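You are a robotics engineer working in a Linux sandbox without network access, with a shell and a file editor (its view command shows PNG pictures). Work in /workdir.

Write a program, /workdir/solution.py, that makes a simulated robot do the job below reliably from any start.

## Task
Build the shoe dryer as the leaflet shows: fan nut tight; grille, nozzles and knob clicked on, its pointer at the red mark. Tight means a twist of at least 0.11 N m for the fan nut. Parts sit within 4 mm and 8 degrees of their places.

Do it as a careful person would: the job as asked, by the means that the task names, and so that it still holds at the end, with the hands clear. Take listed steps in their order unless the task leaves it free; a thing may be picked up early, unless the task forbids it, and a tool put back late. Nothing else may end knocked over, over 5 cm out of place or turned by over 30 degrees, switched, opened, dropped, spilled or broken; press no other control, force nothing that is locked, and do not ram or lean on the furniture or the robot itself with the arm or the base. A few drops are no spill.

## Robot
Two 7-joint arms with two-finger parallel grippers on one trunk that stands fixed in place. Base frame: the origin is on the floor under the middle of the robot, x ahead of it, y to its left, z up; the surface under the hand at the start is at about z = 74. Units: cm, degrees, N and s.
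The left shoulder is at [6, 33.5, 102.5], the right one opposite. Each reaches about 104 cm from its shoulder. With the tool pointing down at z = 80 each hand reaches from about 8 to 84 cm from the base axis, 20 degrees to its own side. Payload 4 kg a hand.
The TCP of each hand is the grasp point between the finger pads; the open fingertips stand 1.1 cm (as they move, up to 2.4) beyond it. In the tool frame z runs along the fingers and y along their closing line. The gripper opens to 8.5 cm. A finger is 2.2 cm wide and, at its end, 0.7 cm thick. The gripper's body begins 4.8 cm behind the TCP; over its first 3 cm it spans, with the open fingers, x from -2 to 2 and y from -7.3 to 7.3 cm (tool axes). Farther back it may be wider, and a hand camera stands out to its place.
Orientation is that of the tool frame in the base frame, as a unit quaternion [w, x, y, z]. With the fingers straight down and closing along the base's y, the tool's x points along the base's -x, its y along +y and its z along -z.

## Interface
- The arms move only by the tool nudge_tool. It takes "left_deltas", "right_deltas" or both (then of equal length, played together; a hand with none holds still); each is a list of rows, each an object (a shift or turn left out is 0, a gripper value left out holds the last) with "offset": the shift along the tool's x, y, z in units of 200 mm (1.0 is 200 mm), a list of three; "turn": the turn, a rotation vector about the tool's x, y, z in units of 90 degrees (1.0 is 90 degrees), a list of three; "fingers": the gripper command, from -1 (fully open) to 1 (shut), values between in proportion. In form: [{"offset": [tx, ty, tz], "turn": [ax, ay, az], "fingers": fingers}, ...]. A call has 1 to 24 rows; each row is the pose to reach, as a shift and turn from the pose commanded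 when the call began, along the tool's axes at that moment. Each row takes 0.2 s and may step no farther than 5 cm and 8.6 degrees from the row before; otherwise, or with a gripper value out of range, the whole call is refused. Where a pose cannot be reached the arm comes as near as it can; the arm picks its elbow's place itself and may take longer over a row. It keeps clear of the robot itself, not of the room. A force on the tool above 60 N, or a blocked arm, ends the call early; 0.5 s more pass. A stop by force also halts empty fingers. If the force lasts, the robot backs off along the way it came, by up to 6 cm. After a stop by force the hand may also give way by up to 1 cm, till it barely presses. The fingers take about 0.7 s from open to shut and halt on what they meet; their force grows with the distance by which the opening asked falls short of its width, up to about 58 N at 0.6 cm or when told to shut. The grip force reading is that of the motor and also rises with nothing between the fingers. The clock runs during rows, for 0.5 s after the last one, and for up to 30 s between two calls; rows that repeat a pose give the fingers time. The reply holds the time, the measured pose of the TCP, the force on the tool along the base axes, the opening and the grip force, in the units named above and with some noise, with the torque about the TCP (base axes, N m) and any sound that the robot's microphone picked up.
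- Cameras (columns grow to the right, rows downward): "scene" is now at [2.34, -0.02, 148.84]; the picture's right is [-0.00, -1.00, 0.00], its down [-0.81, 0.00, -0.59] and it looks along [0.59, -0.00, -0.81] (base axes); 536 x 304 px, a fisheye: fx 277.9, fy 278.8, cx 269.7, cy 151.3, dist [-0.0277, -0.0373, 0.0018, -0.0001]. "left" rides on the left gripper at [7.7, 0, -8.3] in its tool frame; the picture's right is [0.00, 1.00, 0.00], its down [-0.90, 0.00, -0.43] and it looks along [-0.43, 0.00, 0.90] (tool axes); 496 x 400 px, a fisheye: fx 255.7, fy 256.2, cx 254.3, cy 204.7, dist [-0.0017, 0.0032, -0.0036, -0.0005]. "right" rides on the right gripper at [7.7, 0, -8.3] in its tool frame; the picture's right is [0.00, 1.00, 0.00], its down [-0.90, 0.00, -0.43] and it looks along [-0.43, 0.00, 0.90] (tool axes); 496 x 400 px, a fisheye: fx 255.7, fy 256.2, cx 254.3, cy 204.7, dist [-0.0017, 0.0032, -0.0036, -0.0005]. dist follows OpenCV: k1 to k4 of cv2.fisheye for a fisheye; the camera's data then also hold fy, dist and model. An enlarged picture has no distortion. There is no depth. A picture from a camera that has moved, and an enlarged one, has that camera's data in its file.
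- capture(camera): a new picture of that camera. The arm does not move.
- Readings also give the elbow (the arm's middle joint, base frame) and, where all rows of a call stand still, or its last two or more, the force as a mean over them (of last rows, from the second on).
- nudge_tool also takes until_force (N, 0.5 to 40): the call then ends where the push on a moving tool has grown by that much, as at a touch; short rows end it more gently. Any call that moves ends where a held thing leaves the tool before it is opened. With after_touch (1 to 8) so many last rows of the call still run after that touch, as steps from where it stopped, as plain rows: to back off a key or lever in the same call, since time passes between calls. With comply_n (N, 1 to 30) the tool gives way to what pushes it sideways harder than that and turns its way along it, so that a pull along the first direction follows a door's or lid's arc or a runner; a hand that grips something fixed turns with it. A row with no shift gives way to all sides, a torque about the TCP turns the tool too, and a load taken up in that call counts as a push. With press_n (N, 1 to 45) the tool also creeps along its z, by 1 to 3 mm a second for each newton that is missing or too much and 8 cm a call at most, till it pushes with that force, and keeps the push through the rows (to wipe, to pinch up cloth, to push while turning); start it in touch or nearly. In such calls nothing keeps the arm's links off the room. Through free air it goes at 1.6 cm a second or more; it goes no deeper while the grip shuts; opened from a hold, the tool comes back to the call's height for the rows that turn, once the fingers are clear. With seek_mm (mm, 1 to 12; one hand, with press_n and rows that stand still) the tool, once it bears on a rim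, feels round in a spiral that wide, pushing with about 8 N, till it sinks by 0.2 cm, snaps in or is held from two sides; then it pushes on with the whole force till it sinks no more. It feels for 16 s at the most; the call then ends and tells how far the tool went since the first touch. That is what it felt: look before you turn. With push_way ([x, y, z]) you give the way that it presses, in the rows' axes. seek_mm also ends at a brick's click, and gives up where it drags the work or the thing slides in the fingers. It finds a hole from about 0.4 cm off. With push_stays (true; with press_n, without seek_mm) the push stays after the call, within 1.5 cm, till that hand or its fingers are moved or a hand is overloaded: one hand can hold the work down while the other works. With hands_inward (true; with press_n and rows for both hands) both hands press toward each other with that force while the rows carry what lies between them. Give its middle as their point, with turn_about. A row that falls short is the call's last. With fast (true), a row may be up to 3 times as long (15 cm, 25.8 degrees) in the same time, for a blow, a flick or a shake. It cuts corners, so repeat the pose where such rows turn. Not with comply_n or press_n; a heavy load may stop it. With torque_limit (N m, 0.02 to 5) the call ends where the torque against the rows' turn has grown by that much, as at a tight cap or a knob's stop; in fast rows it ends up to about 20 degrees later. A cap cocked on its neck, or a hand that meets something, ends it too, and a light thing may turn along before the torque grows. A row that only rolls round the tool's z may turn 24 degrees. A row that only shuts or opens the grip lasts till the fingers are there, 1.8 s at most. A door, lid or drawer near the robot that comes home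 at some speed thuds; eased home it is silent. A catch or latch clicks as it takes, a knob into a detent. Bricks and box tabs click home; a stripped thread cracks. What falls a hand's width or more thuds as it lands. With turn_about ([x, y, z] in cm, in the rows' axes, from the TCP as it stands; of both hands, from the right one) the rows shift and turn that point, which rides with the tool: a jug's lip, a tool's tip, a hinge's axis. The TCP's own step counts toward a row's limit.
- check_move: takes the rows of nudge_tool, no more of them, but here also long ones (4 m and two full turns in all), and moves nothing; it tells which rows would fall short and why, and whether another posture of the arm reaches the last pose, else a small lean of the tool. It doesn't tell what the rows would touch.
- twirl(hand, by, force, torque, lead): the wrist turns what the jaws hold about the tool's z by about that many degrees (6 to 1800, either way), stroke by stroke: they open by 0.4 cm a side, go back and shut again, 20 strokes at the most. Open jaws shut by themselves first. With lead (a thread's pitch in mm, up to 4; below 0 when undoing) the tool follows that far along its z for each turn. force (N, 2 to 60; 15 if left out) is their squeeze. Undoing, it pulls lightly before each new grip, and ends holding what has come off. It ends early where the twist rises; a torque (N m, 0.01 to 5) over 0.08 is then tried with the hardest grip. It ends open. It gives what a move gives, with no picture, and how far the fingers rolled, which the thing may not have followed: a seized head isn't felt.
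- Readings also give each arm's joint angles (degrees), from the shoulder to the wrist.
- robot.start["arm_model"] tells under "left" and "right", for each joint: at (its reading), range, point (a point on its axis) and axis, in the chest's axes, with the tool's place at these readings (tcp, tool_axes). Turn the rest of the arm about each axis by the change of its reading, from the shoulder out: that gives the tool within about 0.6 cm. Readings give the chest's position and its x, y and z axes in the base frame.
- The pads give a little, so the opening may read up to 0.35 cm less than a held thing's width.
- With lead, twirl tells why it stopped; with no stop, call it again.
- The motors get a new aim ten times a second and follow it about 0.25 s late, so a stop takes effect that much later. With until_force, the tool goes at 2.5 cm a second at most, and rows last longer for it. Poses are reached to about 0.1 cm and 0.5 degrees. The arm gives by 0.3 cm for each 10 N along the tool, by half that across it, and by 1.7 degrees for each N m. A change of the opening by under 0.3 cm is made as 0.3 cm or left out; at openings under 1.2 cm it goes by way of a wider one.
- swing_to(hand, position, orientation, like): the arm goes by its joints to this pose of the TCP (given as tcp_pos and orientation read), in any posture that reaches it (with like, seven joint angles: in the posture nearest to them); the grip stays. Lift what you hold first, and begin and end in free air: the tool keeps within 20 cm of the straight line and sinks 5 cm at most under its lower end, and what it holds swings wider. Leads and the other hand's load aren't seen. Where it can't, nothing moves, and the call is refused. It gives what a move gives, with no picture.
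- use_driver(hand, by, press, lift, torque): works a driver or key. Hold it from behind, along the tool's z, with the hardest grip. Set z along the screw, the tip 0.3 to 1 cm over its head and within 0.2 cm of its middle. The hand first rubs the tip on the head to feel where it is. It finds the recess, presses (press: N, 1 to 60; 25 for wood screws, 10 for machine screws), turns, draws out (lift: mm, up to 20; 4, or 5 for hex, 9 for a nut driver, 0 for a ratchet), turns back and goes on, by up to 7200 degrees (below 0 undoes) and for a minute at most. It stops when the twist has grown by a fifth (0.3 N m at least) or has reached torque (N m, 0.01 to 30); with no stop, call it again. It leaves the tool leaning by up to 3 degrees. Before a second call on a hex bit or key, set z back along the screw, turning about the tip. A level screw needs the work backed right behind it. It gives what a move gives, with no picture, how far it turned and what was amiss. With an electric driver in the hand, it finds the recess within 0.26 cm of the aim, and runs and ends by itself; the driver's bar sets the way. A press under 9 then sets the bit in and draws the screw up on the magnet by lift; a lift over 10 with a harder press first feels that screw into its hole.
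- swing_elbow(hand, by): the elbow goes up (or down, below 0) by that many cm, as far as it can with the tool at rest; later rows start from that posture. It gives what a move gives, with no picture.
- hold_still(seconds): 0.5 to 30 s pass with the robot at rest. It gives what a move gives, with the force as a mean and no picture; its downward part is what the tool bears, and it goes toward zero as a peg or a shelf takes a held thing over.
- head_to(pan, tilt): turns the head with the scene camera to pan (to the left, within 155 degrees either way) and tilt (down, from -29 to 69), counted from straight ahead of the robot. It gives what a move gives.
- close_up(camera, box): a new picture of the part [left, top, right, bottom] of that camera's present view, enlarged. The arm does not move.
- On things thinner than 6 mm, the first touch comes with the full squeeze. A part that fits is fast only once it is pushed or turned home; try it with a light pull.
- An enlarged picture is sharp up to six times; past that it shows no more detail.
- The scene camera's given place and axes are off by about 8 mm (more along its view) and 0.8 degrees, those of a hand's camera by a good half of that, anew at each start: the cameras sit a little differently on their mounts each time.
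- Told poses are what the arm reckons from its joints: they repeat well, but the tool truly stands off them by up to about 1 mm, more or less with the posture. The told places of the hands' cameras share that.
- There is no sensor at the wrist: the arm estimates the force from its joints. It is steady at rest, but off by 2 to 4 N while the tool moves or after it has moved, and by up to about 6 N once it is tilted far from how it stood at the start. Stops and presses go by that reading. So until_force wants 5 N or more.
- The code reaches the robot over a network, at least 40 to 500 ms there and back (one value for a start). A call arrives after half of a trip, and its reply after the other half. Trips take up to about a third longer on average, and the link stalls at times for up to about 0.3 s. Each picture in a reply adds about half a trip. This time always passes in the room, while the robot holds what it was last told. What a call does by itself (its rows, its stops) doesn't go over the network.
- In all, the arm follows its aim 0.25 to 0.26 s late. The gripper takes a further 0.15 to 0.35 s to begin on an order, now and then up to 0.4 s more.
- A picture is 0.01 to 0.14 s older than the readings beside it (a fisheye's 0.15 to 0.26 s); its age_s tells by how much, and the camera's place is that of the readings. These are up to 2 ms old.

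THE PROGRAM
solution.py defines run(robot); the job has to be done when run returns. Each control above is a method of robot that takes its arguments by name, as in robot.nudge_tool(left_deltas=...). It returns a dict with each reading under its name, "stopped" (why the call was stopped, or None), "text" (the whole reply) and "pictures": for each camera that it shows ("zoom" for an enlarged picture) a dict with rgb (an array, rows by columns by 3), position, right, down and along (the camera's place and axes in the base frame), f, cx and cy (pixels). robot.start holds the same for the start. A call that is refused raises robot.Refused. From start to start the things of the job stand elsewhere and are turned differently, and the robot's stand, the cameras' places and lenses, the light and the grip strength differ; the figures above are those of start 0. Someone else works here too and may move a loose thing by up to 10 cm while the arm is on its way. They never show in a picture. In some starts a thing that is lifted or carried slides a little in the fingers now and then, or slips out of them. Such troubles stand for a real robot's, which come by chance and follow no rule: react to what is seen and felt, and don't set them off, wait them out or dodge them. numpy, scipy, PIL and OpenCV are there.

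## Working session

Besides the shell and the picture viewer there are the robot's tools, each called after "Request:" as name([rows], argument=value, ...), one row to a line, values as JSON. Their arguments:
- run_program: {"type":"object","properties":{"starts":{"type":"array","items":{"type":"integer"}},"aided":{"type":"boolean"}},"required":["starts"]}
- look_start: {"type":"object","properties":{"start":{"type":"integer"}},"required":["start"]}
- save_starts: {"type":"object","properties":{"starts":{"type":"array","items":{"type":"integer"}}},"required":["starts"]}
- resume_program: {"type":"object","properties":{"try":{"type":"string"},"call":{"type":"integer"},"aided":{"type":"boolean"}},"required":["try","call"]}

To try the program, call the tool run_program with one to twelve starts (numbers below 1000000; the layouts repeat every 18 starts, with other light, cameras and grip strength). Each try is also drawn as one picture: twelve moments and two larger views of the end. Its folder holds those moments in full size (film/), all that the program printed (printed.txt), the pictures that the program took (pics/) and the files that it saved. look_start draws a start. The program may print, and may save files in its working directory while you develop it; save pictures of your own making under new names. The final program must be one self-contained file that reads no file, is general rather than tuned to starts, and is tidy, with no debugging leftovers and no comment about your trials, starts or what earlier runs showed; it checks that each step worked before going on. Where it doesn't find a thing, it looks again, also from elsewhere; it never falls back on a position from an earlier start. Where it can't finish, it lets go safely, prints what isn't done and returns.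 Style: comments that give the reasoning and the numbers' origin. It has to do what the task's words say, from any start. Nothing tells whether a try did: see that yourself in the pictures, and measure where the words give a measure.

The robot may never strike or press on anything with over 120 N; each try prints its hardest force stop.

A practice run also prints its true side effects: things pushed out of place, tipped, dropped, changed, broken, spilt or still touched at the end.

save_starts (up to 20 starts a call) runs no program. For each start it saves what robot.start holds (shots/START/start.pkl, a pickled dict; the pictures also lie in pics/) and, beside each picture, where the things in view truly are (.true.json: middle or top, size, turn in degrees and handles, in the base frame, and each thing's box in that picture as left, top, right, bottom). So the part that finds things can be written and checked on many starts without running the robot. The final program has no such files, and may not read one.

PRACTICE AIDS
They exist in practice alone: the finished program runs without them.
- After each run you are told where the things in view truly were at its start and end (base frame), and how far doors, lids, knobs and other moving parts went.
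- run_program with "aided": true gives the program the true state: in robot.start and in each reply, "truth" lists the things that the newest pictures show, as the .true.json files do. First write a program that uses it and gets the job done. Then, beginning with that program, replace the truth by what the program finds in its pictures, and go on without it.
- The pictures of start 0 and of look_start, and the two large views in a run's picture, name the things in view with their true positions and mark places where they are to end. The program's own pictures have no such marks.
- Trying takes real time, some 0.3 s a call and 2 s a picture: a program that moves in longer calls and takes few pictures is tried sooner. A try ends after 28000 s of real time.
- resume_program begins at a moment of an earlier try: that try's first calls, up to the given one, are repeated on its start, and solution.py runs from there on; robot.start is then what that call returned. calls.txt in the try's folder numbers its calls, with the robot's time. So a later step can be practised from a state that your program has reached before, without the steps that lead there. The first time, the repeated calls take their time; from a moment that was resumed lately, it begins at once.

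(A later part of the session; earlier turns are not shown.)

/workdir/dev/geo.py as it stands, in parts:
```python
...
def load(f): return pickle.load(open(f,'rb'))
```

```bash
mkdir -p /workdir/dev/src; cd /workdir/dev/src
cat > 00_head.py <<'E'
"""Builds the shoe dryer in the leaflet's order.

Lengths are in cm, angles in degrees, forces in N, places in the robot's base frame.

Every thing is known by its shape.  One model of that shape serves to find it in pictures
(its edges), to tell what it hides, and to keep the hands clear of it (its distance field).
"""
from dataclasses import dataclass

import cv2
import numpy as np
from scipy.ndimage import gaussian_filter1d
from scipy.spatial.transform import Rotation
E
cat > 10_geometry.py <<'E'


# ---------------------------------------------------------------------------- geometry

UP = np.array([0.0, 0.0, 1.0])
DOWN_AXES = np.diag([-1.0, 1.0, -1.0])  # the tool pointing down, closing along y


def length(v):
    return np.linalg.norm(v, axis=-1)


def unit(v):
    return v / (length(v)[..., None] + 1e-12)


def dot(a, b):
    return np.sum(a * b, axis=-1)


def wrap(angle):
    return (angle + 180) % 360 - 180


def heading(v):
    return np.degrees(np.arctan2(v[..., 1], v[..., 0]))


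def turn(vector):
    """Rotation matrix, or a stack of them, from rotation vectors in degrees."""
    return Rotation.from_rotvec(vector, degrees=True).as_matrix()


def turn_vector(R):
    return Rotation.from_matrix(R).as_rotvec(degrees=True)


def spin(angle):
    """Rotation about z."""
    return turn(np.multiply.outer(angle, UP))


def lean(angle):
    """Rotation about y."""
    return turn(np.multiply.outer(angle, [0.0, 1.0, 0.0]))


class Pose:
    """A place p with axes R (columns); both may be stacks of the same length."""

    def __init__(self, p=(0, 0, 0), R=np.eye(3)):
        p, R = np.asarray(p, float), np.asarray(R, float)
        stack = np.broadcast_shapes(p.shape[:-1], R.shape[:-2])
        self.p, self.R = np.broadcast_to(p, stack + (3,)), np.broadcast_to(R, stack + (3, 3))

    def __matmul__(self, other):
        return Pose(self.p + (self.R @ other.p[..., None])[..., 0], self.R @ other.R)

    def __getitem__(self, index):
        return Pose(self.p[index], self.R[index])

    def __len__(self):
        return len(self.p)

    @staticmethod
    def join(stacks):
        return Pose(np.concatenate([s.p for s in stacks]), np.concatenate([s.R for s in stacks]))

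    @property
    def axis(self):
        return self.R[..., 2]

    @property
    def tilt(self):
        return np.degrees(np.arccos(np.clip(self.axis[..., 2], -1, 1)))

    def inverse(self):
        back = np.swapaxes(self.R, -1, -2)
        return Pose(-(back @ self.p[..., None])[..., 0], back)

    def outward(self, points):
        """Own coordinates (n by 3) to outer ones."""
        return points @ np.swapaxes(self.R, -1, -2) + self.p[..., None, :]

    def inward(self, points):
        return (points - self.p) @ self.R

    def raised(self, by):
        return Pose(self.p + np.multiply.outer(by, UP), self.R)

    def at_height(self, z):
        return self.raised(z - self.p[..., 2])


class Round:
    """A solid of revolution about z, from its outline (r, z) taken anticlockwise."""

    CELL, BORDER = 0.025, 3.0

    def __init__(self, outline, at=(0, 0), painted=()):
        self.corners = np.array(outline, float)
        self.at = np.array([*at, 0.0])
        self.painted = painted  # circles (r, z) where only the colour changes
        self.low = np.array([0, self.corners[:, 1].min() - self.BORDER])
        columns, rows = ((self.corners.max(0) + self.BORDER - self.low) / self.CELL).astype(int)
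        inside = np.zeros((rows, columns), np.uint8)
        cv2.fillPoly(inside, [np.rint((self.corners - self.low) / self.CELL).astype(np.int32)], 1)
        self.field = self.CELL * (cv2.distanceTransform(1 - inside, cv2.DIST_L2, 5)
                                  - cv2.distanceTransform(inside, cv2.DIST_L2, 5))

    def distance(self, points):
        q = points - self.at
        column = np.hypot(q[..., 0], q[..., 1]) / self.CELL
        row = (q[..., 2] - self.low[1]) / self.CELL
        i = np.clip(row + 0.5, 0, self.field.shape[0] - 1).astype(int)
        j = np.minimum(column + 0.5, self.field.shape[1] - 1).astype(int)
        beyond = np.hypot(row - i, column - j)
        return np.hypot(self.field[i, j], self.CELL * beyond * (beyond > 1)) * np.sign(self.field[i, j])

    def edges(self, eye, spacing):
        """Points on sharp rims and on the contour seen from eye, with their tangents."""
        eye = eye - self.at
        reach, side = np.hypot(*eye[:2]) + 1e-6, np.arctan2(eye[1], eye[0])
        run = np.roll(self.corners, -1, 0) - self.corners
        normals = unit(run[:, ::-1] * [1, -1])
        points, tangents = [np.empty((0, 3))], [np.empty((0, 3))]

        def ring(r, z, keep):
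            count = max(12, int(2 * np.pi * r / spacing))
            a = np.arange(count) * 2 * np.pi / count
            a = side + a[keep(np.cos(a))]
            points.append(np.c_[r * np.cos(a), r * np.sin(a), np.full(len(a), z)])
            tangents.append(np.c_[-np.sin(a), np.cos(a), np.zeros(len(a))])

        for r, z in self.painted:
            ring(r, z, np.isfinite)
        for k, (r, z) in enumerate(self.corners):
            before, after = normals[k - 1], normals[k]
            if r > 0:
                def seen(cos):
                    faces = [n[0] * (reach * cos - r) + n[1] * (eye[2] - z) > 0 for n in (before, after)]
                    sharp = before @ after < 0.8
                    return faces[0] | faces[1] if sharp else faces[0] ^ faces[1]
                ring(r, z, seen)
            if abs(after[0]) > 0.05 and r + run[k, 0] / 2 > 0:
                # A wall's contour lies where its normal is square to the line of sight.
                cos = (r - after[1] * (eye[2] - z) / after[0]) / reach
                if abs(cos) < 1 and after[0] > 0:
                    shown = length(run[k]) * reach / length(eye)
                    count = int(shown / spacing + 0.7)
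                    along = self.corners[k] + run[k] * ((np.arange(count) + 0.5) / max(count, 1))[:, None]
                    for a in side + np.arccos(cos) * np.array([-1, 1]):
                        frame = np.array([[np.cos(a), np.sin(a), 0], UP])
                        points.append(along @ frame)
                        tangents.append(np.tile(unit(run[k]) @ frame, (count, 1)))
        return np.concatenate(points) + self.at, np.concatenate(tangents)


class Block:
    """A box with rounded edges, or with rounded upright edges only."""

    def __init__(self, middle, size, rounding=0.0, corner=0.0):
        self.middle, self.half = np.array(middle, float), np.array(size) / 2
        self.rounding, self.corner = rounding, corner

    def distance(self, points):
        q = np.abs(points - self.middle) - self.half + self.rounding
        flat = q[..., :2] + self.corner
        q = np.stack([length(np.maximum(flat, 0)) + np.minimum(flat.max(-1), 0) - self.corner, q[..., 2]], -1)
        return length(np.maximum(q, 0)) + np.minimum(q.max(-1), 0) - self.rounding

    def edges(self, eye, spacing):
        points, tangents = [], []
        for k in range(2 if self.corner else 3):
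            along, first, second = np.roll(np.eye(3), -k, 0)
            half = self.half[k] - self.rounding - self.corner
            count = max(2, int(2 * half / spacing))
            line = np.outer(np.linspace(-half, half, count), along)
            for out in (first + second, first - second, second - first, -first - second):
                core = self.middle + out * (self.half - self.rounding)
                normal = unit(np.cross(along, eye - core))
                normal = normal * np.sign(normal @ out)
                on_contour = np.all(normal * out > -1e-6)
                if on_contour or not self.rounding:
                    points.append(core + line + normal * self.rounding)
                    tangents.append(np.tile(along, (count, 1)))
        return np.concatenate(points), np.concatenate(tangents)


class Shape:
    """Solids less holes, with lines painted on them."""

    def __init__(self, solids, holes=(), lines=()):
        self.solids, self.holes, self.lines = solids, holes, np.array(lines, float)

    def distance(self, points):
        d = np.min([s.distance(points) for s in self.solids], axis=0)
        for hole in self.holes:
            d = np.maximum(d, -hole.distance(points))
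        return d

    def hides(self, points, eye):
        """Which points lie behind the shape's own material."""
        steps = np.cumsum(np.linspace(0.08, 0.4, 48))
        rays = points[:, None] + unit(eye - points)[:, None] * steps[:, None]
        return self.distance(rays).min(1) < -0.05

    def edges(self, eye, spacing):
        found = [s.edges(eye, spacing) for s in self.solids]
        for a, b in self.lines:
            count = max(2, int(length(b - a) / spacing))
            found.append((a + np.outer((np.arange(count) + 0.5) / count, b - a), np.tile(unit(b - a), (count, 1))))
        points, tangents = (np.concatenate(x) for x in zip(*found))
        seen = ~self.hides(points, eye)
        return points[seen], tangents[seen]
E
cat > 40_arm.py <<'E'


# ---------------------------------------------------------------------------- arm

class Trouble(Exception):
    """A step did not work; the work goes on from a fresh look."""


class Dropped(Trouble):
    """The held part left the fingers."""


def tip_reach(opening):
    """How far the fingertips stand beyond the TCP: they swing on 5.7 cm links, 1.1 to 2.4 cm."""
    return np.sqrt(5.7 ** 2 - (opening / 2 - 0.5) ** 2) - 3.27


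def hand_balls(opening):
    """Balls (x, y, z, radius in the tool frame) that fill the hand; the camera's come last."""
    tip, pad = tip_reach(opening), opening / 2
    finger = [(x, pad + r, tip - back, r) for back, r in ((0.4, 0.42), (1.2, 0.45), (2.2, 0.6), (3.2, 0.65))
              for x in (r - 1.1, 1.1 - r)]
    finger += [(0, pad + 1.2, tip - 4.4, 1.3), (0, pad + 2.1, tip - 5.2, 1.1),
               (0, pad / 2 + 3.3, -5.2, 1.5), (0, 5.4, -7.5, 1.9), (0, pad / 2 + 1, -5.8, 2)]
    body = [(0, 0, -8.6, 3.8), (0, 0, -12, 3.9)] + [(0, 0, z, 4.8) for z in (-17, -22, -27, -32)]
    cameras = [(5.3, y, -16.5, 3) for y in (-2.3, 2.3)] + [(5, 0, -11, 2), (8.3, 0, -9.8, 2.9)]
    return np.array(finger + [(x, -y, z, r) for x, y, z, r in finger] + body + cameras)


class Arm:
    """One arm: its readings, a model of what it can reach, and its moves."""

    # Link lengths from the arm model: upper arm, forearm, wrist centre to TCP.
    UPPER, FORE, HAND = 42.1, 31.4, 30.95

    def __init__(self, robot, side, readings):
        self.robot, self.side, self.readings = robot, side, readings
        self.sign = 1 if side == "left" else -1
        self.shoulder = np.array([6, 33.5 * self.sign, 102.5])
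        self.opening = 8.5

    def call(self, control, **arguments):
        reply = getattr(self.robot, control)(**arguments)
        self.readings.update(reply)
        return reply

    def read(self, name):
        return self.readings[f"{self.side}_{name}"]

    @property
    def pose(self):
        w, x, y, z = self.read("orientation")
        return Pose(self.read("tcp_pos"), Rotation.from_quat([x, y, z, w]).as_matrix())

    @property
    def width(self):
        return self.read("grip_width")

    def posture(self, pose):
        """Shoulder-to-wrist distance and the seven joint angles, with the elbow at its highest."""
        span = pose.p - self.HAND * pose.axis - self.shoulder
        reach, out = length(span), unit(span)
        level = unit(np.cross(UP, out))
        along = np.clip((self.UPPER ** 2 - self.FORE ** 2 + reach ** 2) / (2 * reach), 0, self.UPPER)
        elbow = out * along[..., None] + np.cross(out, level) * np.sqrt(self.UPPER ** 2 - along ** 2)[..., None]
        fore = unit(span - elbow)
        hinge = unit(np.cross(fore, pose.axis))

        def angle(a, b, about):
            return np.degrees(np.arctan2(dot(np.cross(a, b), about), dot(a, b)))

        joints = [-self.sign * heading(span), angle(UP, elbow, level), 0 * reach, angle(elbow, fore, level),
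                  self.sign * angle(level, hinge, fore), angle(fore, pose.axis, hinge),
                  wrap(180 + self.sign * angle(hinge, pose.R[..., 1], pose.axis))]
        return reach, np.stack(joints, -1)

    def slack(self, pose):
        """Room left to the arm's limits, roughly in cm; below 0 the pose is not to be used."""
        reach, joints = self.posture(pose)
        twist, bend, roll = np.abs(np.moveaxis(joints[..., 4:], -1, 0))
        # Stretched, the arm spans 73.5; folded, 24.3.  Joint 6 ends at 117, joint 7 at 175.
        return np.min([71.5 - reach, reach - 27, (112 - bend) / 3, (bend - 20) / 3,
                       (140 - twist) / 3, (160 - roll) / 3], axis=0)

    def segment(self, start, goal, roll, step):
        """Poses from start to goal, turning the way round that keeps joint 7 (now roll) in range.

        Seen from above the wrist goes straight, so the way stays in reach if its ends are.
        """
        yaws = heading(start.R[:, 1]), heading(goal.R[:, 1])
        first, last = spin(-yaws[0]) @ start.R, spin(-yaws[1]) @ goal.R
        tipping = turn_vector(last @ first.T)

        def poses(sweep, count):
            t = np.linspace(0, 1, count + 1)
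            R = spin(yaws[0] + t * sweep) @ turn(np.outer(t, tipping)) @ first
            swing = R[..., 2] - start.axis - np.outer(t, goal.axis - start.axis)
            return Pose(start.p + np.outer(t, goal.p - start.p) + self.HAND * swing * [1, 1, 0], R)

        def rolls(sweep):
            way = np.unwrap(self.posture(poses(sweep, 16))[1][:, 6], period=360)
            return way + 360 * np.round((roll - way[0]) / 360)

        sweep = wrap(yaws[1] - yaws[0])
        if abs(rolls(sweep)[-1]) > 180 and abs(sweep) + length(goal.p - start.p) > 12:
            sweep = min((sweep, sweep - 360, sweep + 360), key=lambda s: abs(rolls(s)[-1]))
        pace = 16 * length(np.diff(poses(sweep, 16).p, axis=0)).max()
        count = int(max(pace / step, np.hypot(sweep, length(tipping)) / 8)) + 1  # a row may turn 8.6
        return poses(sweep, count)[1:], rolls(sweep)[-1]

    def way(self, stops, step=3.5, roll=None):
        roll = self.read("joint angles")[6] if roll is None else roll
        pieces = []
        for start, goal in zip(stops, stops[1:]):
            piece, roll = self.segment(start, goal, roll, step)
            pieces.append(piece)
        return Pose.join(pieces)

    def nudge(self, rows, **options):
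        reply = self.call("nudge_tool", **{f"{self.side}_deltas": rows}, **options)
        if "left the tool" in reply["text"]:
            raise Dropped("a part slipped out of the fingers")
        return reply

    def move(self, *stops, step=3.5, rest=2, **options):
        """Goes through the stops; rest rows let the arm catch up before it is read."""
        origin = self.pose
        way = self.way([origin, *stops], step)
        way = way[np.minimum(np.arange(len(way) + rest), len(way) - 1)]
        for k in range(0, len(way), 20):  # 20 rows of 8 degrees stay under a half turn
            rows = origin.inverse() @ way[k:k + 20]
            reply = self.nudge([{"offset": list(p / 20), "turn": list(v / 90)}
                                for p, v in zip(rows.p, turn_vector(rows.R))], **options)
            if reply["stopped"]:
                break
            origin = way[k:k + 20][-1]
        return reply

    def swing(self, goal):
        """Goes by the joints into the posture that the reach model assumes."""
        x, y, z, w = Rotation.from_matrix(goal.R).as_quat()
        return self.call("swing_to", hand=self.side, position=list(goal.p), orientation=[w, x, y, z],
                         like=list(self.posture(goal)[1]))

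    def grip(self, opening):
        self.opening = opening
        return self.call("nudge_tool", **{f"{self.side}_deltas": [{"fingers": 1 - opening / 4.25}] * 2})
E
cat > ../probe1.py <<'E'

import pickle
CAM=np.array([7.7,0,-8.3])
def fisheye(pic,q):
    r=np.hypot(q[...,0],q[...,1])+1e-9;t=np.arctan2(r,q[...,2]);k=pic['dist']
    t=t*(1+k[0]*t**2+k[1]*t**4+k[2]*t**6+k[3]*t**8)/r
    return np.stack([pic['cx']+pic['f']*t*q[...,0],pic['cy']+pic['fy']*t*q[...,1]],-1)
def vantage(arm,target,distance,roll,tip=0,toward=0):
    az=heading(target-arm.shoulder)
    for extra in range(0,45,3):
        R=spin(az)@lean(-extra)@spin(toward)@lean(-tip)@spin(-toward)@spin(arm.sign*(180-roll))@DOWN_AXES
        pose=Pose(target-R@(CAM+distance*np.array([-0.14,0,0.99])),R)
        if arm.posture(pose)[0]<70: break
    return pose
def run(robot):
    readings=dict(robot.start);arms=[Arm(robot,s,readings) for s in('left','right')]
    log=open('log.txt','w');out={}
    def note(a,tag,r):
        print(tag,a.side,r['clock'],a.pose.p.round(1),a.read('joint angles'),a.posture(a.pose)[1].round(0),r['stopped'],file=log)
        if r['stopped']: print(tag,a.side,r['stopped'][:80])
    def keep(name,r,a=None):
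        p=dict(list(r['pictures'].values())[0]);p['truth']=r.get('truth')
        if a: p.update(side=a.side,tool=(a.pose.p,a.pose.R),width=a.width)
        out[name]=p
    def park(a): note(a,'park',a.move(Pose([28,48*a.sign,106],spin(a.sign*200)@DOWN_AXES),step=4.5))
    for a in arms: a.grip(0);park(a)
    robot.head_to(pan=0,tilt=55);r=robot.capture(camera='scene');keep('scene',r);T=r['truth']
    B=np.array(min((t for t in T if t['name']=='blue shoe nozzle'),key=lambda t:t['centre'][1])['centre'])+[2,-21,2.5]
    sc=r['pictures']['scene'];cam=Pose(sc['position'],np.c_[sc['right'],sc['down'],sc['along']])
    keep('scene_mid',robot.close_up(camera='scene',box=[150,50,390,250]))
    u=fisheye(sc,cam.inward(B+[24,-27,8]));keep('leaflet',robot.close_up(camera='scene',box=[int(u[0]-60),max(0,int(u[1]-50)),int(u[0]+60),max(0,int(u[1]-50))+100]))
    for a in arms:
        for k,(d,roll,tip,tw) in enumerate([(30,135,0,0),(24,45,18,90),(24,-45,18,-90),(30,-135,0,0),(20,0,20,0)]):
            note(a,f'cal{k}',a.move(vantage(a,B,d,roll,tip,tw)))
            keep(f'{a.side}_cal{k}',robot.close_up(camera=a.side,box=[104,20,404,260]),a)
        for k,(x,y) in enumerate([(62,15),(62,42),(38,42),(38,15)]):
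            note(a,f'sur{k}',a.move(vantage(a,np.array([x,y*a.sign,75]),41,0),step=4.5))
            keep(f'{a.side}_sur{k}',robot.close_up(camera=a.side,box=[94,10,414,270]),a)
        park(a)
    out['B']=B;out['start']={k:{x:y for x,y in v.items() if x!='rgb'} for k,v in robot.start['pictures'].items()}
    pickle.dump(out,open('data.pkl','wb'))
E
cd /workdir; cat dev/src/00_head.py dev/src/10_geometry.py dev/src/40_arm.py dev/probe1.py > solution.py; python3 - <<'E'
import pickle,numpy as np
from solution import *
for s in (0,6,12):
    d=pickle.load(open(f'shots/{s}/start.pkl','rb'))
    for side in('left','right'):
        a=Arm(None,side,d);print(a.posture(a.pose),a.read('joint angles'))
        w=a.way([a.pose,Pose([28,48*a.sign,106],spin(a.sign*200)@DOWN_AXES)]);print(len(w),a.posture(w)[1][::4,6].round())
        for B in ([59,-7,80.5],[59,8,80.5]):
          for (dd,roll,tip,tw) in [(30,135,0,0),(24,45,18,90),(24,-45,18,-90),(30,-135,0,0),(20,0,20,0)]:
            if s==0:
              v=vantage(a,np.array(B),dd,roll,tip,tw);print('   ',v.p.round(1),(180-v.tilt).round(),a.posture(v)[1].round(),a.slack(v).round(1))
print(np.load('/dev/null') if 0 else '')
E
```

```text
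(np.float64(54.46833169833169), array([ 2.76663761e+01,  1.66603724e+01,  0.00000000e+00,  8.54784197e+01,
       -4.94154698e-02,  7.77065150e+01,  1.52344080e+02])) [-0.7, 20.7, -39.7, 84.8, 13.3, 79.1, 140.4]
26 [146. 121.  97.  75.  55.  36.  18.]
    [ 59.8  -4.5 102. ] 9.0 [ 35.  45.   0.  45.  -0.  81. 137.] 3.5
    [55.4 -6.6 96.2] 18.0 [48. 52.  0. 42. 18. 89. 34.] 2.9
    [57.7 -3.7 96.2] 18.0 [ 27.  52.   0.  42. -18.  89. -34.] 2.9
    [ 56.8  -8.4 102. ] 9.0 [  40.   45.    0.   45.    0.   81. -137.] 3.5
    [52.2 -1.8 89.6] 20.0 [37. 33.  0. 95.  0. 32.  0.] 4.1
    [ 62.3   9.2 101.9] 0.0 [ 23.  45.   0.  43.  -0.  91. 137.] 3.1
    [55.4  7.7 96.2] 18.0 [37. 40.  0. 67. 18. 77. 29.] 10.1
    [57.  11.  96.2] 18.0 [ 14.  40.   0.  67. -18.  77. -29.] 10.1
    [ 60.2   4.7 101.9] 0.0 [  28.   45.    0.   43.   -0.   91. -137.] 3.1
    [51.3 11.7 89.6] 20.0 [ 26.  24.   0. 110.  -0.  25.   0.] 1.7
(np.float64(52.77921621329433), array([ 2.06120055e+01,  9.15185382e+00,  0.00000000e+00,  8.94088960e+01,
       -1.08435118e-01,  8.13988176e+01,  1.59289582e+02])) [-27.2, 18.1, -63.5, 88.2, 16.2, 83.7, 143.0]
25 [153. 127. 102.  78.  56.  35.  13.]
    [ 62.3  -8.1 101.9] 0.0 [ 24.  46.   0.  42.  -0.  92. 137.] 2.7
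    [ 59.7 -15.3  94.3] 18.0 [  9.  43.   0.  64. -18.  78.  67.] 9.0
    [52.8 -1.5 94.3] 18.0 [ 44.  43.   0.  64.  18.  78. -67.] 9.0
    [ 60.1  -3.7 101.9] 0.0 [  29.   46.    0.   42.   -0.   92. -137.] 2.7
    [ 51.4 -10.8  89.6] 20.0 [ 27.  25.   0. 110.   0.  26.   0.] 1.9
    [ 59.8   5.5 102. ] 9.0 [ 36.  46.   0.  43.  -0.  82. 137.] 2.9
    [61.3  0.  94.3] 18.0 [ 23.  57.   0.  37. -17.  91.  60.] 1.7
    [51.8 12.2 94.3] 18.0 [ 53.  57.   0.  37.  17.  91. -60.] 1.7
    [ 56.8   9.4 102. ] 9.0 [  40.   46.    0.   43.    0.   82. -137.] 2.9
    [52.3  2.7 89.6] 20.0 [38. 33.  0. 94. -0. 33.  0.] 4.3
(np.float64(57.78935022995154), array([-4.77561331e-01,  1.81795714e+01,  0.00000000e+00,  7.73001773e+01,
        9.49136381e-18,  8.45202513e+01, -1.79637030e+02])) [39.1, 26.3, 65.5, 78.8, -23.8, 89.7, -156.0]
21 [-171. -137. -101.  -64.  -26.   13.]
(np.float64(54.35883472631185), array([ 2.49708708e+01,  1.35649882e+01,  0.00000000e+00,  8.57374187e+01,
       -4.90058328e-02,  8.08014763e+01,  1.55037007e+02])) [-8.1, 18.2, -44.6, 85.1, 12.7, 82.0, 143.1]
26 [149. 123. 100.  77.  57.  37.  18.]
(np.float64(53.356675065266), array([ 2.13436501e+01,  9.75612721e+00,  0.00000000e+00,  8.80803451e+01,
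       -6.55119064e-02,  8.20150290e+01,  1.58550775e+02])) [-30.4, 24.8, -76.4, 86.8, 24.1, 87.1, 134.1]
25 [152. 126. 101.  78.  56.  34.  13.]
(np.float64(58.82967703463958), array([ 28.85214636,  17.0123043 ,   0.        ,  74.58960601,
        -0.        ,  88.39808968, 151.14785364])) [9.7, 18.8, -27.3, 74.3, 8.5, 88.8, 144.1]
26 [145. 119.  96.  74.  54.  35.  18.]
```

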